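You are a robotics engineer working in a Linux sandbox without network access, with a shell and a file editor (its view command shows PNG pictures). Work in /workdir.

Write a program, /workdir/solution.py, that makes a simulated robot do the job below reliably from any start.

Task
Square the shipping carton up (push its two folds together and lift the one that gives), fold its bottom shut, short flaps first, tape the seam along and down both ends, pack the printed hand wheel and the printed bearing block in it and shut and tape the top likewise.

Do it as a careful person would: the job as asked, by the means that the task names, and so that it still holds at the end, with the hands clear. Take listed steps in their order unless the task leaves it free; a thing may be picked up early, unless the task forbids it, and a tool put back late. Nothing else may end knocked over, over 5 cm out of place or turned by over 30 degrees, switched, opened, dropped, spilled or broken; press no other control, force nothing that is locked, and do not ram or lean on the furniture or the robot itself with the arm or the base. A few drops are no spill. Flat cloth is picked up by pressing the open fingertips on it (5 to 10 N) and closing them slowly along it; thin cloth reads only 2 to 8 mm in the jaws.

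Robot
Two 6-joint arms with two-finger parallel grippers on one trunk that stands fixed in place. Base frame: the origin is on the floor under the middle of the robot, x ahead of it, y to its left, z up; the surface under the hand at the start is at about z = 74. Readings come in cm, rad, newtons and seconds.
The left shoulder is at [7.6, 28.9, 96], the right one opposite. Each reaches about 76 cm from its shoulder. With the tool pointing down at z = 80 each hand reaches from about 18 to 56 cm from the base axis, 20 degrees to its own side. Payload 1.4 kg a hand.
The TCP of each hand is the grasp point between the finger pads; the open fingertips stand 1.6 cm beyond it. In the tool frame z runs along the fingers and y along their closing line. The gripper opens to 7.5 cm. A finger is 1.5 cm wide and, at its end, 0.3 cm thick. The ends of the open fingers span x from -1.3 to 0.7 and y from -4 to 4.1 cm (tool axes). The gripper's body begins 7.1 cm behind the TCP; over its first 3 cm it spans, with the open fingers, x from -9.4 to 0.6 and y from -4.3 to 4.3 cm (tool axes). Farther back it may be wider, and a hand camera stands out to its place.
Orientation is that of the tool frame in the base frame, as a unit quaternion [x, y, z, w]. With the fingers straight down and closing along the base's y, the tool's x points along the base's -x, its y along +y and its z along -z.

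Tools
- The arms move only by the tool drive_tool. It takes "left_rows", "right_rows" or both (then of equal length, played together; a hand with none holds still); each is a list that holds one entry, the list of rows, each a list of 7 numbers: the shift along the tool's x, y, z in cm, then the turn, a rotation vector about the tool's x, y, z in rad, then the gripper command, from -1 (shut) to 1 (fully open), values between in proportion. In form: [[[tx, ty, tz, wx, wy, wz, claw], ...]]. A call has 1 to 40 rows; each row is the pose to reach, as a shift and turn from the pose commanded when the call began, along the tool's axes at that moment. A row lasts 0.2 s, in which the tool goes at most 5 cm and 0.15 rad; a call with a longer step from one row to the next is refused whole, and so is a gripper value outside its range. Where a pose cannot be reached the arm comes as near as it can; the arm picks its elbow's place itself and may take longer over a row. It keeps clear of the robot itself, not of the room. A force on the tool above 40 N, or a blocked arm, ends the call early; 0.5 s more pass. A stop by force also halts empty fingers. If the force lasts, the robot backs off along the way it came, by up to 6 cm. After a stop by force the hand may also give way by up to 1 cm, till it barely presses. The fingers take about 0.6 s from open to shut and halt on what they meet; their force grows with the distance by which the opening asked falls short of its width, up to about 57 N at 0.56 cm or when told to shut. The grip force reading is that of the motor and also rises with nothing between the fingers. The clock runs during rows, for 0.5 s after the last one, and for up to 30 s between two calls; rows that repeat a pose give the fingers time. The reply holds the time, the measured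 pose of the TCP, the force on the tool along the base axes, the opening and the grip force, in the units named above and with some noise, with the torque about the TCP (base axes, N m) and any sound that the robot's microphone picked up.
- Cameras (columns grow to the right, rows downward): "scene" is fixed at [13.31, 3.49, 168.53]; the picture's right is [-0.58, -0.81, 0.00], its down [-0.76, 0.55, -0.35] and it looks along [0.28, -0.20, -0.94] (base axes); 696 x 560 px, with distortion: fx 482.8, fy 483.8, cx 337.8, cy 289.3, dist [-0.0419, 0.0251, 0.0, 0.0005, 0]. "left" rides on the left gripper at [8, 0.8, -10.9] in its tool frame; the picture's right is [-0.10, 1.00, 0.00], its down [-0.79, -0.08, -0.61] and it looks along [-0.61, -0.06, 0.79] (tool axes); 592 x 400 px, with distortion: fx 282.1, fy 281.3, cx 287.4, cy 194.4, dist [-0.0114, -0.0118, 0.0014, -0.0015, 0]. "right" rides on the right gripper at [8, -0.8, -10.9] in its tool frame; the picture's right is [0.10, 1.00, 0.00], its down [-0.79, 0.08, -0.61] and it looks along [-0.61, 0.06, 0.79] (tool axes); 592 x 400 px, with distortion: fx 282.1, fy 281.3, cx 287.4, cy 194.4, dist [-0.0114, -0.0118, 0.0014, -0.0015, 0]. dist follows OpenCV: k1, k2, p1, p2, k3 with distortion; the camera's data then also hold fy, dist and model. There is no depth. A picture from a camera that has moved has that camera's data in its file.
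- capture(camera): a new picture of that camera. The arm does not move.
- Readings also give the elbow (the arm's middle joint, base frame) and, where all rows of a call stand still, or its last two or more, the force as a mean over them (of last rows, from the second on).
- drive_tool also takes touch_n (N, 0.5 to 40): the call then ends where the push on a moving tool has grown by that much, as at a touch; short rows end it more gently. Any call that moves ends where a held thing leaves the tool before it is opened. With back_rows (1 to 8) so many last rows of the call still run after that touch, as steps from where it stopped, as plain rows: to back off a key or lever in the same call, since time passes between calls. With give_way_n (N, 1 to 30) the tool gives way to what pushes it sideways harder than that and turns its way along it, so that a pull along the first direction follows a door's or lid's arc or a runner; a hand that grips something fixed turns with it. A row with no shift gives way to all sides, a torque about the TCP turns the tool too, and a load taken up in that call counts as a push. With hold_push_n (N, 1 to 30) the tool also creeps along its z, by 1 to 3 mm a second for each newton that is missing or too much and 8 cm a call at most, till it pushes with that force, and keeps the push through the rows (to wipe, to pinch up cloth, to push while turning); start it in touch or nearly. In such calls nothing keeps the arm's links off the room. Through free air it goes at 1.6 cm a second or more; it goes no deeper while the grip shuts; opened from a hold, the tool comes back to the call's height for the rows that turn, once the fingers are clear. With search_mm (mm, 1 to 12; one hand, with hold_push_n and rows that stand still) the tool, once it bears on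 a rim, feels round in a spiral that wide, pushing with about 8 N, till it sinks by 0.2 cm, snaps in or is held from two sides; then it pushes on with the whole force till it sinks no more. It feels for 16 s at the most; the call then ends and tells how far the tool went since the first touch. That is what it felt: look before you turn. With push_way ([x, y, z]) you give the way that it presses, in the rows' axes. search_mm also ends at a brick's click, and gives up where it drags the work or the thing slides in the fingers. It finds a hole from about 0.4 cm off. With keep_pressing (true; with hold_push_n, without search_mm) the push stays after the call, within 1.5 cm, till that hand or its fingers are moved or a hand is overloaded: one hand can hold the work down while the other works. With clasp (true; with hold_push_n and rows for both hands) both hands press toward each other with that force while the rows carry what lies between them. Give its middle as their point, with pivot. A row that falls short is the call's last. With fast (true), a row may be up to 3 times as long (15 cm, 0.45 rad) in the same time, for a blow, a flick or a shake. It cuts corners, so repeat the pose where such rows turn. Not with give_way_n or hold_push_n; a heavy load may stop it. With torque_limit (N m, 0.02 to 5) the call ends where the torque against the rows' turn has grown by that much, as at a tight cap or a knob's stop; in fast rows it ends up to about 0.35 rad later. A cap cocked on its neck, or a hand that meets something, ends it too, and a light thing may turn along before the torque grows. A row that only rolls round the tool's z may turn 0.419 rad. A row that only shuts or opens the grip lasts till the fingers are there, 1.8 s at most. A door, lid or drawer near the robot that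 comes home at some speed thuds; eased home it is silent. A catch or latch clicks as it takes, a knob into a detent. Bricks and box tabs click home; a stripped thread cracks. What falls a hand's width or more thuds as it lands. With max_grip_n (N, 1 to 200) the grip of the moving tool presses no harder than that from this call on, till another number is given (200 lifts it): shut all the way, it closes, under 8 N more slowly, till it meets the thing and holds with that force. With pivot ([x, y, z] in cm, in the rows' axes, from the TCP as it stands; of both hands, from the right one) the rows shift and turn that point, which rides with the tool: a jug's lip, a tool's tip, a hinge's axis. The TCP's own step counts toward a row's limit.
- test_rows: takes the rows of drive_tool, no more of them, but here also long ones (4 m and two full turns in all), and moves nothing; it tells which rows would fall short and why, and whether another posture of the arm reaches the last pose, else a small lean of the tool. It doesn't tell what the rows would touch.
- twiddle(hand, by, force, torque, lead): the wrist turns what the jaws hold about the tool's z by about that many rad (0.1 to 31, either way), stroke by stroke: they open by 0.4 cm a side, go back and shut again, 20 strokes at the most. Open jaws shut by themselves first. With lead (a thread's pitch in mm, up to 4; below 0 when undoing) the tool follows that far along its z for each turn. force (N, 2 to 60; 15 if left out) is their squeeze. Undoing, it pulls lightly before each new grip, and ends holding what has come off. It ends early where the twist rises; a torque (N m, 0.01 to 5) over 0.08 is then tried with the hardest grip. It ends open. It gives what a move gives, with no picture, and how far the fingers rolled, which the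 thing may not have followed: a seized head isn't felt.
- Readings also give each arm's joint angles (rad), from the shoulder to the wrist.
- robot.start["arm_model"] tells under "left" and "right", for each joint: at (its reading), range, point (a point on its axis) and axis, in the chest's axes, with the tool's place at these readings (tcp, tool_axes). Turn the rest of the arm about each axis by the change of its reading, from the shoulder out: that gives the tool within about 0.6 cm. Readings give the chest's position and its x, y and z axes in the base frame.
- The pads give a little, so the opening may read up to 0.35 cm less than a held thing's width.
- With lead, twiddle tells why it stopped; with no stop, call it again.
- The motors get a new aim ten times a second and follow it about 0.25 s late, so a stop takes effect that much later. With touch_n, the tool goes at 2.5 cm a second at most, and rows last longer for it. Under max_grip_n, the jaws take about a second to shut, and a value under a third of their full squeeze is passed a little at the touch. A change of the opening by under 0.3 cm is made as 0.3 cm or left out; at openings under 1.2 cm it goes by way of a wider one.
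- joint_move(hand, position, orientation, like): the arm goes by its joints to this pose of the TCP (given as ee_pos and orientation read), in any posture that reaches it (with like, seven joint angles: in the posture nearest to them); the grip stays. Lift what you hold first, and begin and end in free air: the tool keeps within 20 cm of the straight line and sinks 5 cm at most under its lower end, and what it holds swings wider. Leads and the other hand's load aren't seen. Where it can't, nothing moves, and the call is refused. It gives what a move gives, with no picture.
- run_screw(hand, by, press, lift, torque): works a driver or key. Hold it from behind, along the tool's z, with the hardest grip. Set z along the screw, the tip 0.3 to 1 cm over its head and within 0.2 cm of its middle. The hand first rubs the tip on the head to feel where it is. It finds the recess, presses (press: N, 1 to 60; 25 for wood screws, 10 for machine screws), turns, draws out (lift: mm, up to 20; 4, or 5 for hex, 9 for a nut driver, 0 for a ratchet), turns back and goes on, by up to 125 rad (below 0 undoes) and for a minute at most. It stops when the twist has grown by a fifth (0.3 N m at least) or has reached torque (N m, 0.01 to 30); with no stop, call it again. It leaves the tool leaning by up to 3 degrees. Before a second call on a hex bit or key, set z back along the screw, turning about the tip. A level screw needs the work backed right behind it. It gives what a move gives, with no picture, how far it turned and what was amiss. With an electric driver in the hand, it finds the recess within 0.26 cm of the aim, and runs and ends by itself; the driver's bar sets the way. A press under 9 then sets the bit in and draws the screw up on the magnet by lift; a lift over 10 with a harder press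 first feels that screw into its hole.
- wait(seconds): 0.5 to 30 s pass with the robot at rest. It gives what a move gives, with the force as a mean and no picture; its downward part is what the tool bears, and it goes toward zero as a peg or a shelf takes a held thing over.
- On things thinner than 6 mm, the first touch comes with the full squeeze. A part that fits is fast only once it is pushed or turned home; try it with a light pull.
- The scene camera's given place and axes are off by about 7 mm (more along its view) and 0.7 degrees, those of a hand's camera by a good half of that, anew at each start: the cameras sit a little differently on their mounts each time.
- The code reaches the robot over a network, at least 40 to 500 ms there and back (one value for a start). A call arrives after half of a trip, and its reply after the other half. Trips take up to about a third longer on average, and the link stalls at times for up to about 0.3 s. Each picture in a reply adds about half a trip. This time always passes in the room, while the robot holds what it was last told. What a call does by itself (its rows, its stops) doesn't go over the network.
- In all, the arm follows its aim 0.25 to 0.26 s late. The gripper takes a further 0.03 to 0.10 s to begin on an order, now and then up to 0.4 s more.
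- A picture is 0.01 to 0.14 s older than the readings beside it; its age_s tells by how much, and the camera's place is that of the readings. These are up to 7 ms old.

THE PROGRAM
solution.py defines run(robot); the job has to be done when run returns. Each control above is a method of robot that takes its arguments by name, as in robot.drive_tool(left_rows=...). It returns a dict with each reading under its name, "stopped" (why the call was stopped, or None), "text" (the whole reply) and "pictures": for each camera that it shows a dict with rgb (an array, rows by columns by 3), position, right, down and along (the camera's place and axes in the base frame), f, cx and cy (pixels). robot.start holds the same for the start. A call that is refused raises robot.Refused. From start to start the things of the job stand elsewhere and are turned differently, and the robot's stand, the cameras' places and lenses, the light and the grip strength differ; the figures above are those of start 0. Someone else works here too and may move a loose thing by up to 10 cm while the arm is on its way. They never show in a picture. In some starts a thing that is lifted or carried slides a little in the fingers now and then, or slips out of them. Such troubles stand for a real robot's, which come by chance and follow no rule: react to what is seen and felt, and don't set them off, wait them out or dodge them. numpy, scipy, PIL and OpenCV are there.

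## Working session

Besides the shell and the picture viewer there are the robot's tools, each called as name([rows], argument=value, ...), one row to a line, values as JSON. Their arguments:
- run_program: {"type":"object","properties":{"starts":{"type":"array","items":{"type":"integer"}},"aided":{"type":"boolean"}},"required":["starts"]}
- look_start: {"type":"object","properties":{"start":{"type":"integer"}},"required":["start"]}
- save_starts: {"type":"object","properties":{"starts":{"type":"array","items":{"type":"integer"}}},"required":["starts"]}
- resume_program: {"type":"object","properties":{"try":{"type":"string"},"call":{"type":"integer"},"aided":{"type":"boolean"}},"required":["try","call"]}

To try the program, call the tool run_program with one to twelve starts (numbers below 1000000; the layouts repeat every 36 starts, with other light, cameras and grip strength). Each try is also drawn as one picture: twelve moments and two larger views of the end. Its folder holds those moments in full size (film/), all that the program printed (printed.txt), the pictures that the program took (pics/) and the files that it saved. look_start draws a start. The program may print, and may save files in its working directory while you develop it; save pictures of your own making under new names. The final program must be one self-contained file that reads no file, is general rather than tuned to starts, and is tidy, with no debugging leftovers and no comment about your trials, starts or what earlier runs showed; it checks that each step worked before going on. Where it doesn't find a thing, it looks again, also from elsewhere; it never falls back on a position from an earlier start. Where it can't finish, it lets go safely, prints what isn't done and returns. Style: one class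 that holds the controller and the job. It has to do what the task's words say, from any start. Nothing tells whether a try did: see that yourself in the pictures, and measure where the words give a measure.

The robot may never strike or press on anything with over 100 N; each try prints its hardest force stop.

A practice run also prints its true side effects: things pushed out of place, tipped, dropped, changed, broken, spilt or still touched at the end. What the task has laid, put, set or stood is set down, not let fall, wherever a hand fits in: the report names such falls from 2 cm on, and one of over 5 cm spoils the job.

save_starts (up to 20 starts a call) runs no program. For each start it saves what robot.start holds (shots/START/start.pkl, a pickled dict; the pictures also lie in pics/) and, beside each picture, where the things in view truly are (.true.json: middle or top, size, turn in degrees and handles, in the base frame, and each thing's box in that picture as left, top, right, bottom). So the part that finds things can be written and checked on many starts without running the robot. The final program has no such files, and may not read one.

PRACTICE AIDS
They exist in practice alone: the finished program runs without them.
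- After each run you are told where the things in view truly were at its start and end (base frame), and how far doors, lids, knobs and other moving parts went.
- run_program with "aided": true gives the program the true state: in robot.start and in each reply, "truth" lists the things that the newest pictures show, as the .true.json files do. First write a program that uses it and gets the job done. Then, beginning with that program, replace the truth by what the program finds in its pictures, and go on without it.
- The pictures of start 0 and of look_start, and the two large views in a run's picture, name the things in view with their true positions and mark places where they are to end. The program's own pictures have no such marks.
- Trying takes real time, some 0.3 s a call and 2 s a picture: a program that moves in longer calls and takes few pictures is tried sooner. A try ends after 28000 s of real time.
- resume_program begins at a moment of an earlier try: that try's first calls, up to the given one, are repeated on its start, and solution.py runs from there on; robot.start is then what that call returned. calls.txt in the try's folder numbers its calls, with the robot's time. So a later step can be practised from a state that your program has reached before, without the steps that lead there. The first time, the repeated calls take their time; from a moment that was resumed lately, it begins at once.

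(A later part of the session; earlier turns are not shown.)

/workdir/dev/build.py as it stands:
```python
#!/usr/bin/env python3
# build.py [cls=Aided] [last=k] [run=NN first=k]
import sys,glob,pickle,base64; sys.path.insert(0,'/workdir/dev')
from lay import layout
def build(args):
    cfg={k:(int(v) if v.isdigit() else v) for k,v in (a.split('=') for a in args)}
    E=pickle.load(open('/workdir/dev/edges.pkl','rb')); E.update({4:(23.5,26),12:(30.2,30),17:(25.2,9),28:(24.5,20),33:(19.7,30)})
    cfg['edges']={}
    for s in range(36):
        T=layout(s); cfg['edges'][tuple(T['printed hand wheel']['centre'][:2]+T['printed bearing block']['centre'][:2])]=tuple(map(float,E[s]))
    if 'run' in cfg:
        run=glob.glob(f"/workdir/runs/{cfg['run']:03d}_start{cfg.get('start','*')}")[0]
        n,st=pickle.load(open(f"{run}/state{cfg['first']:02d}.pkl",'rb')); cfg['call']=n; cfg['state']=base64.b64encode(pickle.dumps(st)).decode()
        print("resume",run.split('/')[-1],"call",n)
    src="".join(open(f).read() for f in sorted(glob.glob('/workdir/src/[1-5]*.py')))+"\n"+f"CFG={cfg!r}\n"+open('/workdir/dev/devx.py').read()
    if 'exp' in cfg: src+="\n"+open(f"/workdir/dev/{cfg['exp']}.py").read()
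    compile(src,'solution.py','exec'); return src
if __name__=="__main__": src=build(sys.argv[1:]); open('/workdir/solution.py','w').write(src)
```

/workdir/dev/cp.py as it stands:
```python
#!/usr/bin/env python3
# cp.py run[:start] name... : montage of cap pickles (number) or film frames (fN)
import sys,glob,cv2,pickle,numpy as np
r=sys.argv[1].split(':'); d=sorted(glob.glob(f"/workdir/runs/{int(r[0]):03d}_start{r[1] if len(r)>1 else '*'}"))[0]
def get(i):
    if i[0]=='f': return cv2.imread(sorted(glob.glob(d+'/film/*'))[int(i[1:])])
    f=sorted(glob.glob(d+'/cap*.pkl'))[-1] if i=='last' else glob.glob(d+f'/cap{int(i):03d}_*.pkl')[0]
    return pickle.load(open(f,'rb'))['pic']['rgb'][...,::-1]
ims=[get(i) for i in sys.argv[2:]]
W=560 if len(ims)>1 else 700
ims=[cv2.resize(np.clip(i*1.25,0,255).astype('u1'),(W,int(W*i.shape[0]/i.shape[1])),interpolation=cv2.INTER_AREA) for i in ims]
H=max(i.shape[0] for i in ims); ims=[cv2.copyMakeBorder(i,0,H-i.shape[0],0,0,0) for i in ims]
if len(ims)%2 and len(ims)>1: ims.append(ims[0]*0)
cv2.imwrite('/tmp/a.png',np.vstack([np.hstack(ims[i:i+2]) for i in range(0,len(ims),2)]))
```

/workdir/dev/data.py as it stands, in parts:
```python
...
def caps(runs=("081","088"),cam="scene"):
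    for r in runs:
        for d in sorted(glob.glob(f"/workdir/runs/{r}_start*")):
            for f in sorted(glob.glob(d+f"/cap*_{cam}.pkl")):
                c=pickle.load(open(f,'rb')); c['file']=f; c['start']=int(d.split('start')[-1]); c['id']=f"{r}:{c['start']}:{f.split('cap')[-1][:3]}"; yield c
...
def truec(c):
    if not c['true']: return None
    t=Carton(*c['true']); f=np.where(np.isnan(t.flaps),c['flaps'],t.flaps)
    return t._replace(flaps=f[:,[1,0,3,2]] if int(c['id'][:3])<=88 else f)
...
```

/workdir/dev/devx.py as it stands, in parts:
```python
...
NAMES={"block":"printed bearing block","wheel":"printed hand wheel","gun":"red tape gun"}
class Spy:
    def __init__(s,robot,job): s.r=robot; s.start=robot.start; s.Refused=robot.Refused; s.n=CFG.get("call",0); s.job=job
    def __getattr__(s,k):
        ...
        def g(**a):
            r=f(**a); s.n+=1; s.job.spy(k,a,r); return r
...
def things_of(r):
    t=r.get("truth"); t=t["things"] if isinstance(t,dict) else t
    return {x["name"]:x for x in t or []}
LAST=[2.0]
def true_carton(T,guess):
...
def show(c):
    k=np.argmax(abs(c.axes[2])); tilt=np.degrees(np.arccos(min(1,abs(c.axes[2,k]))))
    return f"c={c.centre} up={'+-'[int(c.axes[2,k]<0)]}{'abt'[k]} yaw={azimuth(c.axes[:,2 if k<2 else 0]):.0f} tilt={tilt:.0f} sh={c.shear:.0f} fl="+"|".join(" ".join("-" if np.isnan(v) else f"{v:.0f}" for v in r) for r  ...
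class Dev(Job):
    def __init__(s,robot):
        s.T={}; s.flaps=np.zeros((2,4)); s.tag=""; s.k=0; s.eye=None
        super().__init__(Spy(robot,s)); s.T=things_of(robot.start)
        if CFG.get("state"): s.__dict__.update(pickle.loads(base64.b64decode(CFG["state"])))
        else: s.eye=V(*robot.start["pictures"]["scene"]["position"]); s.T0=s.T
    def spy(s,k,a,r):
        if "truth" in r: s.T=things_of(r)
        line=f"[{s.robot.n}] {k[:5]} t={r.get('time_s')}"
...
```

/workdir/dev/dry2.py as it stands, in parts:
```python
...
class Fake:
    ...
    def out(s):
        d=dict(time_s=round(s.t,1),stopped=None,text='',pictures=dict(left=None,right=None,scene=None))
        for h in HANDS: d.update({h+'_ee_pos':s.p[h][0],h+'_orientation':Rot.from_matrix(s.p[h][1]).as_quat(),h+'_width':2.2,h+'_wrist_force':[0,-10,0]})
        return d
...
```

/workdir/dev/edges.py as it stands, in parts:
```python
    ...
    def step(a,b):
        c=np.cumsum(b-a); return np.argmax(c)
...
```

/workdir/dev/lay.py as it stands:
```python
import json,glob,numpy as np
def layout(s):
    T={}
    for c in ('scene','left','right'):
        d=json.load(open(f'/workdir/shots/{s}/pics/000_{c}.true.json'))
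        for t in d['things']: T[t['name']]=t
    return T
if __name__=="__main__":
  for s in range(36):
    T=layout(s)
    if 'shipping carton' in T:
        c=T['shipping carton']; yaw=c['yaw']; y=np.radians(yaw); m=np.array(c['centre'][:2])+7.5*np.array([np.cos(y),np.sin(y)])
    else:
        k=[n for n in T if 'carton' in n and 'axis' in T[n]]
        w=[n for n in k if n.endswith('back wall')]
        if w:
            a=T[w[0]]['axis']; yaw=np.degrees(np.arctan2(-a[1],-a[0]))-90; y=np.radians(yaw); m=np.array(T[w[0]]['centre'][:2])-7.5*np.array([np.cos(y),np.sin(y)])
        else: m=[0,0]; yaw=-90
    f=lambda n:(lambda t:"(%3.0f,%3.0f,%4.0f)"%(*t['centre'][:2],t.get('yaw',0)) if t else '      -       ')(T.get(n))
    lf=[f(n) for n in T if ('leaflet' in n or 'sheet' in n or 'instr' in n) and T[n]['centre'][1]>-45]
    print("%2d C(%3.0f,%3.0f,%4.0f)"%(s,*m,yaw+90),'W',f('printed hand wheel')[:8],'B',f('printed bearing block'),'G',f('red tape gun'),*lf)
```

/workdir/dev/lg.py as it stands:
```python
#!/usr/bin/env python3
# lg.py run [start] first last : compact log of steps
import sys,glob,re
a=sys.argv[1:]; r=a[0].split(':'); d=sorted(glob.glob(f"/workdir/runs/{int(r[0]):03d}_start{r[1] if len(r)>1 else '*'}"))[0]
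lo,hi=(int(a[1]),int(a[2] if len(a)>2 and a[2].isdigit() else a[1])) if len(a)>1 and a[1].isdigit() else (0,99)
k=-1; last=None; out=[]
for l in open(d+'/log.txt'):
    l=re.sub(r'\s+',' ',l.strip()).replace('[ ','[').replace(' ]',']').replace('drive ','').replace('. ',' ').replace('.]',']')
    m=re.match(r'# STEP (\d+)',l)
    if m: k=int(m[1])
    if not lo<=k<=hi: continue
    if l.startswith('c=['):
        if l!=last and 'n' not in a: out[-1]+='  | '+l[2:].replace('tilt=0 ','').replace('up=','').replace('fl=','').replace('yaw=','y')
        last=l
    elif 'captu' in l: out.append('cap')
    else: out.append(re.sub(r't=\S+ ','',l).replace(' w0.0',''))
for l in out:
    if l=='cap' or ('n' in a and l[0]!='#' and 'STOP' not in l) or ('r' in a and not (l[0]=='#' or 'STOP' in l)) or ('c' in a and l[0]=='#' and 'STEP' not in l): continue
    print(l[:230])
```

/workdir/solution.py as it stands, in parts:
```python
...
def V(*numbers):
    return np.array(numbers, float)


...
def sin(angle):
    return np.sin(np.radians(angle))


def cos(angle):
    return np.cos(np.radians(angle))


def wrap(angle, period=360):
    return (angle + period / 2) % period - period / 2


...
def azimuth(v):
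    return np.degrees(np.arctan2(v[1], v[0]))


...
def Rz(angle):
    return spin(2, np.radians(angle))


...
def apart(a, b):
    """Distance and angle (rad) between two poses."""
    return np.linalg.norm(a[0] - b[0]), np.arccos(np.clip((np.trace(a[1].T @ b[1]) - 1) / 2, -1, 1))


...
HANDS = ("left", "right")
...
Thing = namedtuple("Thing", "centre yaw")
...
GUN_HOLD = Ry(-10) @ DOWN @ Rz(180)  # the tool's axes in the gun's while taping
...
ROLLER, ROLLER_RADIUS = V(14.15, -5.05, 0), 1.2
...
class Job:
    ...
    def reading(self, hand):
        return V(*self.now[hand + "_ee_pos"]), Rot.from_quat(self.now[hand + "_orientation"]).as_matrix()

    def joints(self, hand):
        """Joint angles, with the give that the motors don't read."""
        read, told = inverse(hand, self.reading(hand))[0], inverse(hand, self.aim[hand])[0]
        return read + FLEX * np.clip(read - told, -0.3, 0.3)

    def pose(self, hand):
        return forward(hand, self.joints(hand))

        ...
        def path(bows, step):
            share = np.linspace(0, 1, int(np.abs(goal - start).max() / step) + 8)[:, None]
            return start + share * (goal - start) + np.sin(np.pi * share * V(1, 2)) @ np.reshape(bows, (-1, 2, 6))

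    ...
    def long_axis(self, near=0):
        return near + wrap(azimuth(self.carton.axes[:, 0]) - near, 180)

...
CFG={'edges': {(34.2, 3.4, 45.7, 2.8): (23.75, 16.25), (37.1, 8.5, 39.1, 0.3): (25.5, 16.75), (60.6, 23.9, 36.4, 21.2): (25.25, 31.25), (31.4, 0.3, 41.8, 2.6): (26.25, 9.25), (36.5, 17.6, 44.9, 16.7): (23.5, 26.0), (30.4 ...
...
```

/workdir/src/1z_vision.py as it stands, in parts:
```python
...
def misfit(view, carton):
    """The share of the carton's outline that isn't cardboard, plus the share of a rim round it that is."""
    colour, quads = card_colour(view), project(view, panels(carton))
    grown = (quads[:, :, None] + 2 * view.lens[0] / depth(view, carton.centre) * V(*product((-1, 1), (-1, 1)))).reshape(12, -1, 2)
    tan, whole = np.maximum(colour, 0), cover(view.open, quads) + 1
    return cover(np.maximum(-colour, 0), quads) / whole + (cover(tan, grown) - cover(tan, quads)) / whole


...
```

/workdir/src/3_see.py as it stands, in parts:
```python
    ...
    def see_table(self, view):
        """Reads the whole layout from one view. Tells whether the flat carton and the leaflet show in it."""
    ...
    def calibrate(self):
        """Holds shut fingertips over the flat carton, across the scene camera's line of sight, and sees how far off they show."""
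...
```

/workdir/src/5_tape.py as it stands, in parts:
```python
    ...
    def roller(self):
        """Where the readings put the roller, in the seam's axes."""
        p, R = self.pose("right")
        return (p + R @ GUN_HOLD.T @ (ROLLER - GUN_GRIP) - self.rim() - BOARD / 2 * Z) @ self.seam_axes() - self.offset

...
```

```bash
cd /workdir && cp dev/devx.py dev/devx_old.py && python3 - <<'EOF'
s=open('/workdir/dev/devx.py').read()
head=s[:s.index('class Dev(Job):')]
head=head.replace("s.r=robot; s.start=robot.start;","s.r=robot; s.start=robot.start if not CFG.get('state') else {**robot.start,'pictures':{'scene':{'position':(0,0,0)}}};")
new='''def pack_(v):
    return ("C",tuple(v)) if isinstance(v,Carton) else ("T",tuple(v)) if isinstance(v,Thing) else {k:pack_(x) for k,x in v.items()} if isinstance(v,dict) else v
def unpack_(v):
    if isinstance(v,tuple) and len(v)==2 and isinstance(v[0],str): return (Carton if v[0]=="C" else Thing)(*v[1])
    return {k:unpack_(x) for k,x in v.items()} if isinstance(v,dict) else v
class Dev(Job):
    def __init__(s,robot):
        s.T={}; s.flaps=np.zeros((2,4)); s.tag=""; s.k=-1; s.loose=False; s.errs=[]
        super().__init__(Spy(robot,s)); s.T=things_of(robot.start)
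        if CFG.get("state"): s.__dict__.update(unpack_(pickle.loads(base64.b64decode(CFG["state"])))); LAST[0]=s.carton.shear if s.carton else 2
    def spy(s,k,a,r):
        if "truth" in r: s.T=things_of(r)
        line=f"[{s.robot.n}] {k[:5]} t={r.get('time_s')}"
        if k=="drive_tool":
            for h in HANDS:
                if h+"_rows" in a: line+=f" {h[0]}{len(a[h+'_rows'][0])} {V(*r[h+'_ee_pos'])} F{V(*r[h+'_wrist_force'])} w{r[h+'_width']}"
        line+=" "+" ".join(l for l in r["text"].split("\\n") if "heard" in l)+(" STOP "+r["stopped"][:120] if r.get("stopped") else "")
        if "reach" in r["text"]: line+="\\n  # TEXT "+" ".join(l for l in r["text"].split("\\n") if "reach" in l)[:400]
        c=true_carton(s.T,s.carton) if s.carton else None
        if c: line+="\\n        "+show(c); s.flaps=np.where(np.isnan(c.flaps),s.flaps,c.flaps)
        open("log.txt","a").write(line+"\\n")
    def play(s,rows,**o):
        c=CFG.get("chunk")
        if not c or "travel" in [t.name for t in traceback.extract_stack()[-3:]]: return super().play(rows,**o)
        for i in range(0,max(map(len,rows.values())),c): super().play({h:r[i:i+c] for h,r in rows.items()},**o)
    def note(s,*a):
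        open("log.txt","a").write("  # "+" ".join(map(str,a))+"\\n")
    def capture(s,camera):
        v=super().capture(camera)
        pickle.dump(dict(pic=s.now["pictures"][camera],truth=s.T,true=(lambda c:c and tuple(c))(true_carton(s.T,s.carton)),flaps=s.flaps,tag=s.tag,k=s.k,q={h:s.joints(h) for h in HANDS},read={h:s.reading(h) for h in HANDS},width={h:s.now[h+"_width"] for h in HANDS},load=s.load,carton=s.carton and tuple(s.carton),things={n:tuple(t) for n,t in s.things.items()},lens=s.lens_error,taped=s.taped),open(f"cap{s.robot.n:03d}_{camera}.pkl","wb"))
        return v
    def true_thing(s,name):
        t=s.T.get(NAMES[name]); return t and Thing(V(*t["centre"]),t["yaw"])
    def see_carton(s):
        want=s.carton; v=super().see_carton(); c=true_carton(s.T,s.carton); x=""
        if c: x=f"ERR {(s.carton.centre-c.centre)[:2]} {np.degrees(apart(c,s.carton)[1]):.0f} sh{wrap(s.carton.shear-c.shear):.0f}"; s.errs.append((s.carton.centre-c.centre)[:2])
        for n,t in s.things.items():
            u=s.true_thing(n)
            if u and np.linalg.norm((u.centre-t.centre)[:2])>1: x+=f" {n}{(t.centre-u.centre)[:2]}"
        s.note("SEEN",show(s.carton),f"mis{misfit(v,s.carton):.2f}",x); return v
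    def see_close(s,hand,name):
        t=super().see_close(hand,name); u=s.true_thing(name); s.note("CLOSE",name,t.centre,round(t.yaw),u and (t.centre-u.centre)); return t
    def roll(s,place,pitch,force=(0,0,0),*a,**k):
        d=super().roll(place,pitch,force,*a,**k); g=s.T.get(NAMES["gun"]); c=true_carton(s.T,s.carton); x=""
        if g and c:
            G=s.pose("right")[1]@GUN_HOLD.T; az=s.long_axis()+wrap(azimuth(c.axes[:,0])-s.long_axis(),180)
            x=(V(*g["centre"])+G@ROLLER-c.centre-4.98*Z)@Rz(az)
            x[1]+=14.15*cos(pitch)*sin(wrap(g["yaw"]-azimuth(G[:,0]),180))*(pitch<80)
        s.note("ROLL",place,round(pitch),V(*force),"read",s.roller()+s.offset,"true~",x,"off",s.offset,"RIP"*d,"SNAP" if "snap" in s.heard else "")
        return d
    def feel(s,*a):
        super().feel(*a); s.note("FEEL",s.offset)
    def plan_stands(s):
        super().plan_stands(); s.note("PLAN edge",s.edge,"side",s.side,"leaflet",s.leaflet.centre,round(s.leaflet.yaw),"lens",s.lens_error[2:],"st",*[f"{p[0]:.0f},{p[1]:.0f},{y}" for p,y in s.stands.values()])
    def save(s,loose):
        s.loose=loose
        pickle.dump(pack_({k:v for k,v in s.__dict__.items() if k not in ("robot","now","T","put_down")}),open(f"state{s.robot.n:03d}.pkl","wb"))
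    def next_step(s):
        s.save(False); step=super().next_step()
        if step is None or CFG.get("stop","\\0").replace("_"," ") in step[0] or CFG.get("steps",999)<=0:
            print("END",step and step[0],"calls",s.robot.n,"t",round(s.now["time_s"]),"err",np.median(s.errs,0) if s.errs else ""); return None
        if "steps" in CFG: CFG["steps"]-=1
        s.k+=1; s.tag=step[0]; s.note("STEP",s.k,s.tag,"call",s.robot.n); return step
    def let_loose(s):
        s.save(True); s.note("LOOSE"); super().let_loose()
    def attempt(s,*actions):
        def wrapped(a):
            def f():
                try: a()
                except (Trouble,s.robot.Refused) as e:
                    tb=traceback.extract_tb(e.__traceback__); m=f"T{s.k} {s.tag[:22]} @{s.robot.n}: {str(e)[:75]} "+">".join(t.name for t in tb[1:-1] if t.name not in("play","follow","<lambda>"))
                    print(m); s.note(m); raise
            return f
        return super().attempt(*map(wrapped,actions))
def run(robot):
    job=globals()[CFG.get("cls","Dev")](robot)
    if job.loose:
        for h in HANDS:
            if job.load[h] is not None: job.put_down[h]=lambda: None
        any(job.attempt(job.let_loose,job.see_carton,job.find_missing) for _ in range(3))
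    job.run()
'''
open('/workdir/dev/devx.py','w').write(head+new)
open('/workdir/dev/build.py','w').write('''#!/usr/bin/env python3
# build.py [stop=name_part] [steps=n] [run=NN start=S call=N] [chunk=n] [exp=xN] [final=1]
import sys,glob,pickle,base64; sys.path.insert(0,'/workdir/dev')
def build(args):
    cfg={k:(int(v) if v.isdigit() else v) for k,v in (a.split('=') for a in args)}
    if 'run' in cfg:
        run=glob.glob(f"/workdir/runs/{cfg['run']:03d}_start{cfg.get('start','*')}")[0]
        cfg['state']=base64.b64encode(open(f"{run}/state{cfg['call']:03d}.pkl",'rb').read()).decode()
        print("resume",run.split('/')[-1],"call",cfg['call'])
    src="".join(open(f).read() for f in sorted(glob.glob('/workdir/src/[1-5]*.py'))).rstrip()+"\\n"
    if 'final' not in cfg: src+=f"CFG={cfg!r}\\n"+open('/workdir/dev/devx.py').read()
    if 'exp' in cfg: src+="\\n"+open(f"/workdir/dev/{cfg['exp']}.py").read()
    compile(src,'solution.py','exec'); return src
if __name__=="__main__": src=build(sys.argv[1:]); open('/workdir/solution.py','w').write(src)
''')
EOF
python3 dev/build.py stop=fold_the_short_bottom && python3 -m pyflakes solution.py 2>&1 | head; tail -12 src/5_tape.py | head -3
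cat > /tmp/f12.py <<'EOF'
exec(open('/workdir/dev/data.py').read())
import os,time; os.makedirs('/tmp/dry',exist_ok=True); os.chdir('/tmp/dry')
# offline smoke test: replay pictures of an old run with a fake robot
exec(open('/workdir/dev/dry2.py').read().split("class Dry")[0].split("class Fake:")[1].join(["class Fake:",""]))
cs=[c for c in caps(("088",)) if c['start']==12]
class F2(Fake):
    class Refused(Exception): pass
    def capture(s,camera): return {**s.out(),'pictures':{camera:s.pic}}
r=F2(12); r.pic=cs[0]['pic']; j=Dev(r); t=time.time()
v=j.capture("scene"); print(j.see_table(v),j.things,j.edge,j.side,j.leaflet,time.time()-t)
try: j.calibrate()
except Trouble as e: print(e)
j.gun_home=j.things['gun']; j.plan_stands(); print(time.time()-t)
for c in cs:
    if c['id'][-3:] in('027','064','082','230','247'):
        r.pic=c['pic']; t=time.time(); j.T=c['truth']; tr=truec(c); j.look=lambda t:j.capture("scene")._replace(open=v.open*0+1)
        j.seen=j.carton=j.carton._replace(flaps=tr.flaps.round(-1),shear=tr.shear)
        try: j.see_carton(); print(show(j.carton),'\n',show(tr),round(time.time()-t))
        except Trouble as e: print(e)
EOF
python3 /tmp/f12.py
```

```text
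python3.13: No module named pyflakes
            checks = [self.see_carton, self.find_missing] if self.stands else []
            if tries[name] > limit or not (self.attempt(action, *checks) or any(
                    self.attempt(self.let_loose, *checks) for _ in range(3))):
False {} 20.0 30.0 Thing(centre=array([57.,  8., 74.]), yaw=0) 0.21268582344055176Traceback (most recent call last):
  File "/tmp/f12.py", line 11, in <module>
    try: j.calibrate()
         ~~~~~~~~~~~^^
  File "/tmp/s.py", line 838, in calibrate
    behind = self.carton.centre + aside * self.carton.axes[:, 0]
             ^^^^^^^^^^^^^^^^^^
AttributeError: 'NoneType' object has no attribute 'centre'
```

```bash
cd /workdir && sed -i 's/^v=j.capture("scene"); print/v=j.look(V(*product((28, 45, 62), range(-62, 26, 12), [TABLE]))); print/' /tmp/f12.py && python3 /tmp/f12.py
```

```text
True {'block': Thing(centre=array([58.3, 13.5, 75.7]), yaw=np.float64(-78.4659603142589)), 'wheel': Thing(centre=array([44.7, 24.1, 75.5]), yaw=np.float64(0.0)), 'gun': Thing(centre=array([ 53.8, -42.8,  76.9]), yaw=np.float64(6.914964179408912))} 30.0 30.25 Thing(centre=array([ 69.4, -10.7,  74. ]), yaw=np.float64(12.68563629795985)) 2.027134418487549
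the fingertips don't show in the scene camera
4.381807565689087
c=[47.1 -6.  74.5] up=+b yaw=0 tilt=0 sh=2 fl=0 0 0 0|0 0 0 0 
 c=[46.3 -6.1 74.7] up=+b yaw=-0 tilt=0 sh=2 fl=0 0 0 0|0 0 0 0 1
c=[46.9  0.  80.8] up=+b yaw=-1 tilt=0 sh=59 fl=0 0 0 -0|0 0 0 -0 
 c=[46.3 -0.2 80.7] up=+b yaw=-1 tilt=0 sh=58 fl=0 0 0 -0|0 0 0 -0 1
c=[42.5 -7.  86.6] up=-t yaw=87 tilt=0 sh=60 fl=1 -2 -1 -2|0 -0 -0 0 
 c=[41.8 -7.1 86.4] up=-t yaw=86 tilt=0 sh=60 fl=0 -0 1 -1|1 -1 -0 0 5
c=[ 43.3 -11.8  84.9] up=+a yaw=89 tilt=1 sh=89 fl=90 90 90 90|0 -0 0 0 
 c=[46.9 -8.2 84.8] up=+a yaw=179 tilt=1 sh=89 fl=90 92 90 95|0 -1 1 1 4
c=[39.1 -6.9 79. ] up=+t yaw=179 tilt=0 sh=88 fl=90 90 90 90|0 2 -1 -2 
 c=[38.5 -7.  79. ] up=+t yaw=-2 tilt=0 sh=89 fl=90 92 90 93|0 0 1 1 5
```

```bash
cd /workdir && python3 dev/build.py
```

```text
(no output)
```

run_program(starts=[1,3,27,7], aided=true)

```text
start 1: the program ran to its end; ended at 1080 s after 405 calls; force stops 2, the hardest at 47 N; side effects: none; picture: runs/089_start1/film.png
truly, at the start (base frame, cm): shipping carton middle [44.7, -16.2, 74.2], turned -99.0 degrees; printed hand wheel middle [37.1, 8.5, 75.5], turned 1.0 degrees; shipping carton inside top [40.6, -15.6, 81.8], turned -99.0 degrees; printed bearing block middle [39.1, 0.3, 75.7], turned 19.0 degrees; shipping carton back bottom flap middle [33.8, -29.7, 75.1], turned to 0.0 degrees (shut 90.0, open 0.0); shipping carton back wall middle [42.4, -31.0, 75.1], turned to 178.0 degrees (shut 90.0, open 0.0); shipping carton front bottom flap middle [36.2, -14.9, 74.2], turned to 0.0 degrees (shut 90.0, open 0.0); shipping carton left bottom flap middle [37.1, -12.0, 74.8], turned to 0.0 degrees (shut 90.0, open 0.0); shipping carton left wall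 middle [45.2, -13.3, 74.8], turned to 2.0 degrees (shut 90.0, open 0.0); shipping carton back top flap middle [50.9, -32.4, 75.1], turned to 0.0 degrees (shut 90.0, open 0.0); shipping carton front top flap middle [53.2, -17.6, 74.2], turned to 0.0 degrees (shut 90.0, open 0.0); shipping carton left top flap middle [53.3, -14.6, 74.8], turned to 0.0 degrees (shut 90.0, open 0.0); carton leaflet middle [68.3, -14.8, 87.3], turned -91.0 degrees; red tape gun middle [46.8, -55.9, 76.9], turned 6.0 degrees
truly, at the end (base frame, cm): shipping carton middle [43.1, 5.6, 79.0], turned -13.0 degrees; printed hand wheel middle [36.7, -5.7, 76.2], turned 125.0 degrees; printed bearing block middle [40.0, -0.2, 76.3], turned 161.0 degrees; shipping carton back top flap middle [39.3, -8.7, 87.6], turned to 9.5 degrees (shut 90.0, open 0.0); shipping carton back wall middle [39.2, -9.3, 79.0], turned to 87.7 degrees (shut 90.0, open 0.0); carton leaflet middle [68.3, -14.8, 87.3], turned -91.0 degrees; shipping carton right top flap middle [48.0, -3.3, 84.4], turned to 75.2 degrees (shut 90.0, open 0.0); shipping carton right wall middle [51.6, -4.2, 79.0], turned to 92.3 degrees (shut 90.0, open 0.0); red tape gun middle [40.7, -55.5, 76.9], turned 20.0 degrees; shipping carton back bottom flap middle [40.0, -5.6, 74.2], turned to 90.0 degrees (shut 90.0, open 0.0); shipping carton right bottom flap middle [47.9, -3.2, 74.5], turned to 89.7 degrees (shut 90.0, open 0.0); shipping carton left top flap middle [34.4, -0.5, 83.5], turned to 88.8 degrees (shut 90.0, open 0.0); shipping carton front bottom flap middle [42.3, 1.8, 74.2], turned to 90.0 degrees (shut 90.0, open 0.0); shipping carton left bottom flap middle [34.4, -0.5, 74.5], turned to 89.7 degrees (shut 90.0, open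 0.0); shipping carton front top flap middle [43.1, 5.5, 87.6], turned to 1.2 degrees (shut 90.0, open 0.0); shipping carton left wall middle [30.7, 0.5, 79.0], turned to 92.3 degrees (shut 90.0, open 0.0)
truly, parts that move: shipping carton back bottom flap turns from 90 (shut) to 0 (open) degrees: 0 at the start, -5.6 to 90.4 on the way, 90 at the end; shipping carton back wall turns from 90 (shut) to 0 (open) degrees: 178 at the start, 45 to 178 on the way, 87.7 at the end; shipping carton front bottom flap turns from 90 (shut) to 0 (open) degrees: 0 at the start, -1.9 to 90.6 on the way, 90 at the end; shipping carton left bottom flap turns from 90 (shut) to 0 (open) degrees: 0 at the start, 0 to 160.6 on the way, 89.7 at the end; shipping carton left wall turns from 90 (shut) to 0 (open) degrees: 2 at the start, 2 to 135 on the way, 92.3 at the end; shipping carton back top flap turns from 90 (shut) to 0 (open) degrees: 0 at the start, -2.4 to 28.2 on the way, 9.5 at the end; shipping carton front top flap turns from 90 (shut) to 0 (open) degrees: 0 at the start, -1 to 12.9 on the way, 1.2 at the end; shipping carton left top flap turns from 90 (shut) to 0 (open) degrees: 0 at the start, -6.2 to 147.1 on the way, 88.8 at the end
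T18 fold the long top flap @333: stopped in row 3 (right hand): the force on the tool passed its limit at 47 fold
T20 fold the long top flap @360: stopped in row 2 (right hand): the force on the tool passed its limit at 42 fold
Not done: could not fold the long top flaps nor do what comes after it. Last trouble: stopped in row 2 (right hand): the force on the tool passed its limit at 42 N (the readings are from after the stop); the commanded pose is now the measured one

start 3: the program ran to its end; ended at 464 s after 173 calls; force stops 0; side effects: none; picture: runs/089_start3/film.png
truly, at the start (base frame, cm): printed hand wheel middle [31.4, 0.3, 75.5], turned 110.0 degrees; shipping carton inside top [42.8, -19.0, 81.8], turned -101.0 degrees; printed bearing block middle [41.8, 2.6, 75.7], turned -29.0 degrees; shipping carton back bottom flap middle [35.7, -32.9, 75.1], turned to 0.0 degrees (shut 90.0, open 0.0); shipping carton back wall middle [44.2, -34.5, 75.1], turned to 178.0 degrees (shut 90.0, open 0.0); shipping carton front bottom flap middle [38.5, -18.2, 74.2], turned to 0.0 degrees (shut 90.0, open 0.0); shipping carton left bottom flap middle [39.4, -15.3, 74.8], turned to 0.0 degrees (shut 90.0, open 0.0); shipping carton back top flap middle [52.7, -36.1, 75.1], turned to 0.0 degrees (shut 90.0, open 0.0); shipping carton left wall middle [47.5, -16.8, 74.8], turned to 2.0 degrees (shut 90.0, open 0.0); shipping carton front top flap middle [55.4, -21.4, 74.2], turned to 0.0 degrees (shut 90.0, open 0.0); shipping carton left top flap middle [55.6, -18.3, 74.8], turned to 0.0 degrees (shut 90.0, open 0.0); red tape gun middle [47.8, -60.5, 76.9], turned 1.0 degrees
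truly, at the end (base frame, cm): shipping carton middle [39.7, -14.2, 86.4], turned -22.0 degrees; printed hand wheel middle [30.1, 4.7, 75.5], turned 64.0 degrees; shipping carton inside top [42.6, -7.1, 90.6], turned -22.0 degrees; printed bearing block middle [54.8, 5.2, 75.7], turned -25.0 degrees; red tape gun middle [41.4, -57.6, 76.9], turned 20.0 degrees; stepper driver middle [41.5, -74.0, 75.1], turned 82.0 degrees; stepper driver middle [37.7, -79.5, 75.1], turned -90.0 degrees; stepper driver middle [48.9, -74.0, 75.1], turned -5.0 degrees; stepper driver middle [45.2, -79.5, 75.1], turned -98.0 degrees; stepper driver middle [52.7, -79.5, 75.1], turned 100.0 degrees; fan mount middle [34.2, -96.0, 74.7], turned -90.0 degrees; control unit middle [48.2, -96.0, 78.6], turned -90.0 degrees
truly, parts that move: shipping carton back bottom flap turns from 90 (shut) to 0 (open) degrees: 0 at the start, -4.7 to 90.4 on the way, 53.3 at the end; shipping carton back wall turns from 90 (shut) to 0 (open) degrees: 178 at the start, 45 to 178 on the way, 92.6 at the end; shipping carton front bottom flap turns from 90 (shut) to 0 (open) degrees: 0 at the start, 0 to 90.4 on the way, 53.3 at the end; shipping carton left bottom flap turns from 90 (shut) to 0 (open) degrees: 0 at the start, -0.6 to 157.3 on the way, 93.2 at the end; shipping carton back top flap turns from 90 (shut) to 0 (open) degrees: 0 at the start, 0 to 3.2 on the way, 0.7 at the end; shipping carton left wall turns from 90 (shut) to 0 (open) degrees: 2 at the start, 2 to 135 on the way, 87.4 at the end; shipping carton front top flap turns from 90 (shut) to 0 (open) degrees: 0 at the start, -0.4 to 6.5 on the way, 1.5 at the end; shipping carton left top flap turns from 90 (shut) to 0 (open) degrees: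 0 at the start, -1.2 to 0 on the way, -1.1 at the end
T9 tape the bottom @149: the gun is gone tape>take_gun>see_close
T10 tape the bottom @154: the gun is gone tape>take_gun>see_close
T11 tape the bottom @159: the gun is gone tape>take_gun>see_close
T12 tape the bottom @164: the gun is gone tape>take_gun>see_close
T13 tape the bottom @169: the gun is gone tape>take_gun>see_close
Not done: could not tape the bottom nor do what comes after it. Last trouble: the gun is gone

start 27: the program ran to its end; ended at 1181 s after 462 calls; force stops 0; side effects: none; picture: runs/089_start27/film.png
truly, at the start (base frame, cm): shipping carton middle [43.2, -5.5, 74.2], turned -90.0 degrees; printed hand wheel middle [33.0, 9.2, 75.5], turned 38.0 degrees; shipping carton inside top [39.0, -5.5, 81.8], turned -90.0 degrees; printed bearing block middle [57.3, 16.7, 75.7], turned 49.0 degrees; shipping carton back bottom flap middle [34.6, -20.5, 75.1], turned to 0.0 degrees (shut 90.0, open 0.0); shipping carton front bottom flap middle [34.6, -5.5, 74.2], turned to 0.0 degrees (shut 90.0, open 0.0); shipping carton left bottom flap middle [35.0, -2.5, 74.8], turned to 0.0 degrees (shut 90.0, open 0.0); shipping carton back wall middle [43.2, -20.5, 75.1], turned to 178.0 degrees (shut 90.0, open 0.0); shipping carton left wall middle [43.2, -2.5, 74.8], turned to 2.0 degrees (shut 90.0, open 0.0); shipping carton back top flap middle [51.8, -20.5, 75.1], turned to 0.0 degrees (shut 90.0, open 0.0); shipping carton front top flap middle [51.8, -5.5, 74.2], turned to 0.0 degrees (shut 90.0, open 0.0); shipping carton left top flap middle [51.4, -2.5, 74.8], turned to 0.0 degrees (shut 90.0, open 0.0); red tape gun middle [46.6, -44.1, 76.9], turned 10.0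 degrees
truly, at the end (base frame, cm): shipping carton middle [47.2, 5.4, 79.0], turned -14.0 degrees; printed hand wheel middle [41.1, -2.9, 76.2], turned 167.0 degrees; shipping carton inside top [45.4, -2.1, 74.8], turned -14.0 degrees; printed bearing block middle [42.1, 2.8, 76.4], turned 166.0 degrees; red tape gun middle [45.7, -43.8, 76.9], turned 9.0 degrees; stepper driver middle [41.5, -59.0, 75.1], turned 82.0 degrees; stepper driver middle [48.9, -59.0, 75.1], turned -5.0 degrees; stepper driver middle [37.7, -64.5, 75.1], turned -90.0 degrees; stepper driver middle [45.2, -64.5, 75.1], turned -98.0 degrees; stepper driver middle [52.7, -64.5, 75.1], turned 100.0 degrees; control unit middle [48.2, -81.0, 78.6], turned -90.0 degrees; fan mount middle [34.2, -81.0, 74.7], turned -90.0 degrees; shipping carton back wall middle [43.6, -9.5, 79.0], turned to 90.0 degrees (shut 90.0, open 0.0); shipping carton back top flap middle [44.5, -5.8, 83.8], turned to 90.3 degrees (shut 90.0, open 0.0); shipping carton back bottom flap middle [44.5, -5.8, 74.2], turned to 90.0 degrees (shut 90.0, open 0.0); shipping carton right top flap middle [52.1, -3.7, 83.4], turned to 90.1 degrees (shut 90.0, open 0.0)
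truly, parts that move: shipping carton back bottom flap turns from 90 (shut) to 0 (open) degrees: 0 at the start, -6.7 to 90.4 on the way, 90 at the end; shipping carton front bottom flap turns from 90 (shut) to 0 (open) degrees: 0 at the start, -3.5 to 90.7 on the way, 90 at the end; shipping carton left bottom flap turns from 90 (shut) to 0 (open) degrees: 0 at the start, 0 to 156.4 on the way, 89.7 at the end; shipping carton back wall turns from 90 (shut) to 0 (open) degrees: 178 at the start, 48.6 to 178 on the way, 90 at the end; shipping carton left wall turns from 90 (shut) to 0 (open) degrees: 2 at the start, 2 to 131.4 on the way, 90 at the end; shipping carton back top flap turns from 90 (shut) to 0 (open) degrees: 0 at the start, -4.5 to 90.3 on the way, 90.3 at the end; shipping carton front top flap turns from 90 (shut) to 0 (open) degrees: 0 at the start, -1.6 to 90.3 on the way, 89.1 at the end; shipping carton left top flap turns from 90 (shut) to 0 (open) degrees: 0 at the start, -4.1 to 135.6 on the way, 90 at the end
END None calls 462 t 1181 err [-0.4  0.1]
Done: the carton is packed and taped.

start 7: the program ran to its end; ended at 1171 s after 446 calls; force stops 0; side effects: none; picture: runs/089_start7/film.png
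truly, at the start (base frame, cm): printed hand wheel middle [23.9, 12.1, 75.5], turned 75.0 degrees; shipping carton inside top [46.7, -5.4, 81.8], turned -179.0 degrees; printed bearing block middle [48.1, 9.4, 75.7], turned -25.0 degrees; red tape gun middle [41.6, -49.1, 76.9], turned 10.0 degrees; stepper driver middle [36.5, -64.0, 75.1], turned 82.0 degrees; stepper driver middle [43.9, -64.0, 75.1], turned -5.0 degrees; stepper driver middle [32.7, -69.5, 75.1], turned -90.0 degrees; stepper driver middle [40.2, -69.5, 75.1], turned -98.0 degrees; stepper driver middle [47.7, -69.5, 75.1], turned 100.0 degrees; fan mount middle [29.2, -86.0, 74.7], turned -90.0 degrees; shipping carton back top flap middle [32.0, -18.6, 75.1], turned to 0.0 degrees (shut 90.0, open 0.0); control unit middle [43.2, -86.0, 78.6], turned -90.0 degrees; shipping carton right top flap middle [29.0, -18.3, 74.4], turned to -0.0 degrees (shut 90.0, open 0.0); shipping carton front top flap middle [47.0, -18.2, 74.2], turned to 0.0 degrees (shut 90.0, open 0.0); shipping carton left top flap middle [50.0, -17.8, 74.8], turned to 0.0 degrees (shut 90.0, open 0.0)
truly, at the end (base frame, cm): shipping carton middle [45.7, 3.6, 79.0], turned -15.0 degrees; printed hand wheel middle [40.9, -7.7, 76.1], turned -96.0 degrees; shipping carton inside top [43.7, -3.8, 74.8], turned -15.0 degrees; printed bearing block middle [42.4, -0.9, 76.3], turned 162.0 degrees; red tape gun middle [40.4, -48.1, 76.9], turned 22.0 degrees; stepper driver middle [36.5, -64.0, 75.1], turned 82.0 degrees; stepper driver middle [43.9, -64.0, 75.1], turned -5.0 degrees; stepper driver middle [32.7, -69.5, 75.1], turned -90.0 degrees; stepper driver middle [40.2, -69.5, 75.1], turned -98.0 degrees; stepper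 driver middle [47.7, -69.5, 75.1], turned 100.0 degrees; fan mount middle [29.2, -86.0, 74.7], turned -90.0 degrees; control unit middle [43.2, -86.0, 78.6], turned -90.0 degrees; shipping carton back wall middle [42.1, -11.4, 79.0], turned to 91.6 degrees (shut 90.0, open 0.0)
truly, parts that move: shipping carton back top flap turns from 90 (shut) to 0 (open) degrees: 0 at the start, -3.1 to 90.9 on the way, 90.5 at the end; shipping carton right top flap turns from 90 (shut) to 0 (open) degrees: -0 at the start, -1.5 to 154.3 on the way, 95.8 at the end; shipping carton front top flap turns from 90 (shut) to 0 (open) degrees: 0 at the start, -2.3 to 90.8 on the way, 90.8 at the end; shipping carton left top flap turns from 90 (shut) to 0 (open) degrees: 0 at the start, -8.5 to 157.5 on the way, 100.7 at the end; shipping carton left wall turns from 90 (shut) to 0 (open) degrees: 2 at the start, 2 to 135 on the way, 88.4 at the end; shipping carton front bottom flap turns from 90 (shut) to 0 (open) degrees: 0 at the start, -1.8 to 90.7 on the way, 90 at the end; shipping carton back wall turns from 90 (shut) to 0 (open) degrees: 178 at the start, 45 to 178 on the way, 91.6 at the end; shipping carton left bottom flap turns from 90 (shut) to 0 (open) degrees: 0 at the start, 0 to 158.5 on the way, 89.7 at the end
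END None calls 446 t 1171 err [0.3 0.3]
Done: the carton is packed and taped.
```

```bash
cd /workdir && python3 dev/lg.py 89:1 16 18 | cut -c1-200 | tail -32; python3 dev/cp.py 89:3 149 140; ls runs/089_start3/cap1[34]*
```

```text
[310] l4 [34.9 -9.7 94.8] F[1.5 -3.5 -0.2] w4.87
[311] l11 [46.5 19 86.1] F[-2.6 0.4 0.8] w4.87
cap  | [41.9 -2.6 79] +t y166 sh=89 90 90 90 90|0 89 -1 75
# SEEN c=[41.5 -2.3 79.7] up=+t yaw=166 tilsh=89 fl=84 91 91 90|-4 91 -1 76 mis0.02 ERR [-0.4 0.3] 0 sh1
# STEP 18 fold the long top flaps call 312
[313] l18 [44.2 8.5 88.1] F[0.8 0.6 -0.1] w1.54 r18 [38.9 -13.4 91.2] F[-0.9 0.5 -0.3] w1.5
[315] l7 [43.7 6.2 88.5] F[0.7 7.1 0.6] w1.54 r7 [39.5 -9.7 91.5] F[-2.6 -8.6 5] w1.5  | [42 -2.2 79] +t y166 sh=89 90 90 90 90|10 89 8 75
[316] l3 [43.8 6.5 88.2] F[0.9 12.8 1] w1.54 r3 [39.6 -8.3 91.1] F[-6.3 -13.7 9.4] w1.54  | [42.1 -2 79] +t y167 sh=91 90 90 90 90|6 89 18 76
[317] l3 [44 7 87.4] F[4.9 13.4 -0.5] w1.54 r3 [39.9 -7.2 90.7] F[-7.4 -17.2 18.8] w1.54  | [42.4 -1.7 79] +t y166 sh=93 90 90 90 90|0 89 24 77
[318] l3 [43.8 6.7 87.2] F[8.2 22.2 4.8] w1.57 r3 [39.9 -7.1 90.7] F[-6.7 -15 16.8] w1.54  | [42.4 -1.7 79] +t y166 sh=92 90 90 90 90|1 89 25 78
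[319] l2 [43.7 6.2 87.1] F[6.4 28.8 6.1] w1.54 r2 [39.9 -7.4 90.7] F[-6.4 -16.8 16.2] w1.54  | [42.4 -2 79] +t y166 sh=92 90 90 90 90|2 89 25 78
[320] l18 [43.5 5.7 90.9] F[1.5 8.9 -0.3] w1.54 r18 [39.8 -10.2 87.4] F[-4.6 -9.7 4.7] w1.5  | [42.3 -2.8 79.2] +t y166 tilt=2 sh=92 90 90 90 90|2 89 24 78
[321] l4 [43.5 5.3 89.4] F[5 16.3 1.3] w1.54 r4 [39.9 -10.4 87.3] F[-3.1 -12.7 5.3] w1.5  | [42.3 -2.8 79.3] +t y166 tilt=3 sh=92 90 90 90 90|2 89 24 78
[322] l4 [43.5 4.8 88.7] F[3.9 22.2 1.8] w1.54 r4 [39.8 -10.6 87.1] F[-7.2 -17.8 6.3] w1.5  | [42.3 -2.9 79.5] +t y166 tilt=3 sh=92 90 90 90 90|3 89 25 78
[323] l2 [43.6 4.9 88.7] F[5.3 21.7 1.3] w1.54 r2 [40 -10.6 86.9] F[-6.8 -20 7.8] w1.5  | [42.3 -2.9 79.4] +t y166 tilt=3 sh=92 90 90 90 90|3 89 25 79
[324] l3 [43.2 4.9 87.7] F[4.8 27.8 7.4] w1.54 r3 [39.8 -10.6 86.3] F[-6.7 -22 7.7] w1.5  | [42.2 -2.9 79] +t y166 sh=91 90 90 90 90|9 89 22 79
[325] l2 [43.2 4.9 87.7] F[5.7 25.9 6.9] w1.54 r2 [40 -10.8 85.8] F[-8.2 -27.7 10.8] w1.5
[326] l2 [43.2 4.9 87.6] F[6.3 26.1 5.7] w1.54 r2 [40.1 -10.9 85.5] F[-5.7 -30.1 12.4] w1.5  | [42.2 -2.9 79] +t y166 sh=91 90 90 90 90|9 89 22 80
[327] l3 [43.1 4.9 86.3] F[6.3 28.3 11.9] w1.54 r3 [39.3 -11 85] F[-6.8 -24.7 7.3] w1.5  | [42.1 -2.9 79] +t y166 sh=91 90 90 90 90|12 89 20 80
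[328] l2 [43.1 5 86.3] F[6.2 29 11.2] w1.54 r2 [39.3 -11 85] F[-7.4 -24.6 8.5] w1.5  | [42.2 -2.9 79] +t y166 sh=91 90 90 90 90|13 89 20 80
[329] l2 [43.1 4.9 86.2] F[6.6 26.7 10.3] w1.54 r2 [39.3 -11 85] F[-7.3 -24.7 9.1] w1.5  | [42.2 -2.9 79] +t y166 sh=91 90 90 90 90|13 89 21 80
[330] l35 [43.6 6.2 84.5] F[3.9 5.9 -1] w1.54 r35 [39.8 -9.3 91.8] F[-4.2 -6.1 3] w1.5  | [41.8 -2.9 79.2] +t y166 tilt=1 sh=91 90 90 90 90|3 89 15 76
[331] l3 [43.5 6.3 84.5] F[3.2 4.6 -1] w1.54 r3 [39.8 -8.6 91.2] F[-1.4 -7.6 4.8] w1.5  | [41.9 -2.8 79] +t y166 sh=92 90 90 90 90|2 89 21 76
[332] l3 [43.9 7.1 84.1] F[4.5 6.7 -0.1] w1.54 r3 [40.3 -7.2 90.9] F[-5.8 -13 15.9] w1.5  | [42.4 -1.8 79] +t y166 sh=93 90 90 90 90|0 89 24 77
[333] l3 [44 7.5 84] F[0.3 4.5 -0.4] w1.54 r3 [40.5 -7 90.9] F[-4.8 -8 10.8] w1.5 STOP stopped in row 3 (right hand): the force on the tool passed its limit at 47 N (the readings are from after the st
# T18 fold the long top flap @333: stopped in row 3 (right hand): the force on the tool passed its limit at 47 fold
# LOOSE
[334] wait t=891.4  | [42.5 -1.7 79] +t y167 sh=92 90 90 90 90|1 89 26 78
[335] r8 [40 -8.7 97.8] F[0.1 0.9 -0.6] w1.5  | [42.3 -2 79] +t y166 sh=92 90 90 90 90|0 89 11 78
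[336] l5 [44.6 10.1 86.6] F[0.7 0.3 -0.2] w1.54
[337] r11 [36.7 -21.7 97.7] F[-0.5 -0.5 0.5] w1.5
# SEEN c=[41.8 -1.6 79.7] up=+t yaw=166 tilsh=92 fl=84 91 91 90|-3 90 11 77 mis0.03 ERR [-0.6 0.3] 0 sh-1
runs/089_start3/cap137_scene.pkl
runs/089_start3/cap139_right.pkl
runs/089_start3/cap146_scene.pkl
runs/089_start3/cap149_right.pklTraceback (most recent call last):
  File "/workdir/dev/cp.py", line 9, in <module>
    ims=[get(i) for i in sys.argv[2:]]
         ~~~^^^
  File "/workdir/dev/cp.py", line 7, in get
    f=sorted(glob.glob(d+'/cap*.pkl'))[-1] if i=='last' else glob.glob(d+f'/cap{int(i):03d}_*.pkl')[0]
                                                             ~~~~~~~~~~~~~~~~~~~~~~~~~~~~~~~~~~~~~~^^^
IndexError: list index out of range
```

View /tmp/a.png

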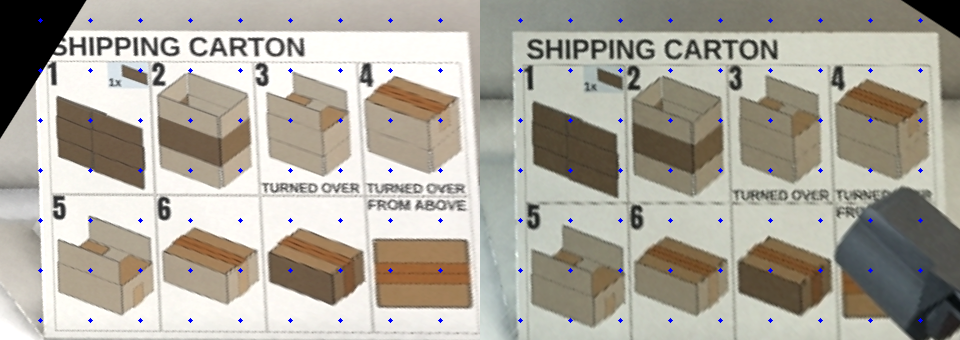

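```bash
cd /workdir && python3 dev/lg.py 89:1 16 16 | cut -c1-170 | tail -22;  python3 dev/cp.py 89:3 149 139
```

```text
# STEP 16 fold the short top flaps call 285
[286] l20 [39.5 11.2 87.7] F[0.2 0.6 0] w1.54 r20 [39.2 -17.1 90.9] F[1.2 0.7 0.4] w1.5  | [40 -3.4 79] +t y90 sh=89 90 90 90 90|0 0 0 -2
[288] l6 [39.5 8.9 87.9] F[-1.8 2.4 0.2] w1.54 r6 [39.4 -13.1 91] F[2.1 -3.5 0.2] w1.5  | [39.9 -3 79] +t y89 sh=89 90 90 90 90|0 8 0 15
[289] l3 [39.5 8.8 87.9] F[1.6 3.2 0.6] w1.54 r3 [39.4 -12 90.7] F[1.5 -4.1 1] w1.5  | [39.9 -2.9 79] +t y89 sh=89 90 90 90 90|0 8 0 24
[290] l3 [39.6 8.9 88] F[0.5 3 1.1] w1.54 r3 [39.3 -10.7 90] F[-1 -3.2 3.1] w1.5  | [39.9 -2.9 79] +t y89 sh=89 90 90 90 90|0 8 0 35
[291] l19 [39.3 7.8 91.1] F[-1.8 4.4 0.7] w1.54 r19 [39.4 -13.5 87.1] F[-0.5 -3.1 0.7] w1.5  | [39.8 -2.8 79] +t y89 sh=89 90 90 90 90|0 14 0 24
[292] l3 [39.4 6.5 90.7] F[-1.9 4.4 1.8] w1.54 r3 [39.4 -13.7 87.2] F[-0.9 -2.3 0.4] w1.5  | [39.9 -2.9 79] +t y88 sh=89 90 90 90 90|0 25 0 24
[293] l3 [39.4 5.1 90] F[-4.9 3.2 2.5] w1.54 r3 [39.4 -13.9 87.4] F[-2 -0.9 0] w1.5  | [39.9 -2.9 79] +t y88 sh=89 90 90 90 90|0 38 0 20
[294] l33 [39.6 8.8 84.5] F[-1.1 1.2 -0.6] w1.54 r33 [39.3 -12.8 91.2] F[2.3 -1.4 1.4] w1.5  | [39.8 -3.6 79] +t y88 sh=89 90 90 90 90|0 40 0 21
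[295] l2 [39.6 8.9 84.6] F[-1.4 0.4 0] w1.54 r2 [39.2 -12.1 90.9] F[-1.3 -2 1.1] w1.5  | [39.7 -3.5 79] +t y88 sh=89 90 90 90 90|0 40 0 26
[296] l3 [39.5 9.4 84.6] F[-0.1 0 0.4] w1.54 r3 [39.2 -10.8 90.3] F[-1 -0.5 4.4] w1.5  | [39.7 -3.5 79] +t y88 sh=89 90 90 90 90|0 40 0 36
[297] l40 [39.4 4.3 84.9] F[-1.2 -2.6 5.7] w1.54 r40 [39.2 -10.3 84.7] F[-2.6 0.7 3.8] w1.5  | [39.8 -3.4 79] +t y88 sh=89 90 90 90 90|0 101 0 93
[298] l4 [39.1 5.7 83.3] F[-1 -4.5 4.6] w1.54 r4 [39 -11.7 83.2] F[0.1 3.9 4.9] w1.5  | [39.8 -3.4 79] +t y88 sh=89 90 90 90 90|0 142 0 122
[299] wait t=816.9  | [39.8 -3.4 79] +t y88 sh=89 90 90 90 90|0 147 0 125
[300] l14 [39.5 9 91.6] F[2.7 0 -1.1] w1.54 r14 [39.3 -14.4 91.3] F[-2.3 0.9 -1.2] w1.5  | [39.8 -3.3 79] +t y88 sh=89 90 90 90 90|0 89 0 75
[301] l12 [46.5 19.1 86.1] F[0.2 0.8 0.4] w1.54
cap  | [39.8 -3.4 79] +t y88 sh=89 90 90 90 90|0 89 0 75
# SEEN c=[39.2 -2.9 79.7] up=+t yaw=88 tilsh=89 fl=84 91 91 90|-1 87 1 78 mis0.02 ERR [-0.6 0.4] 0 sh0
```

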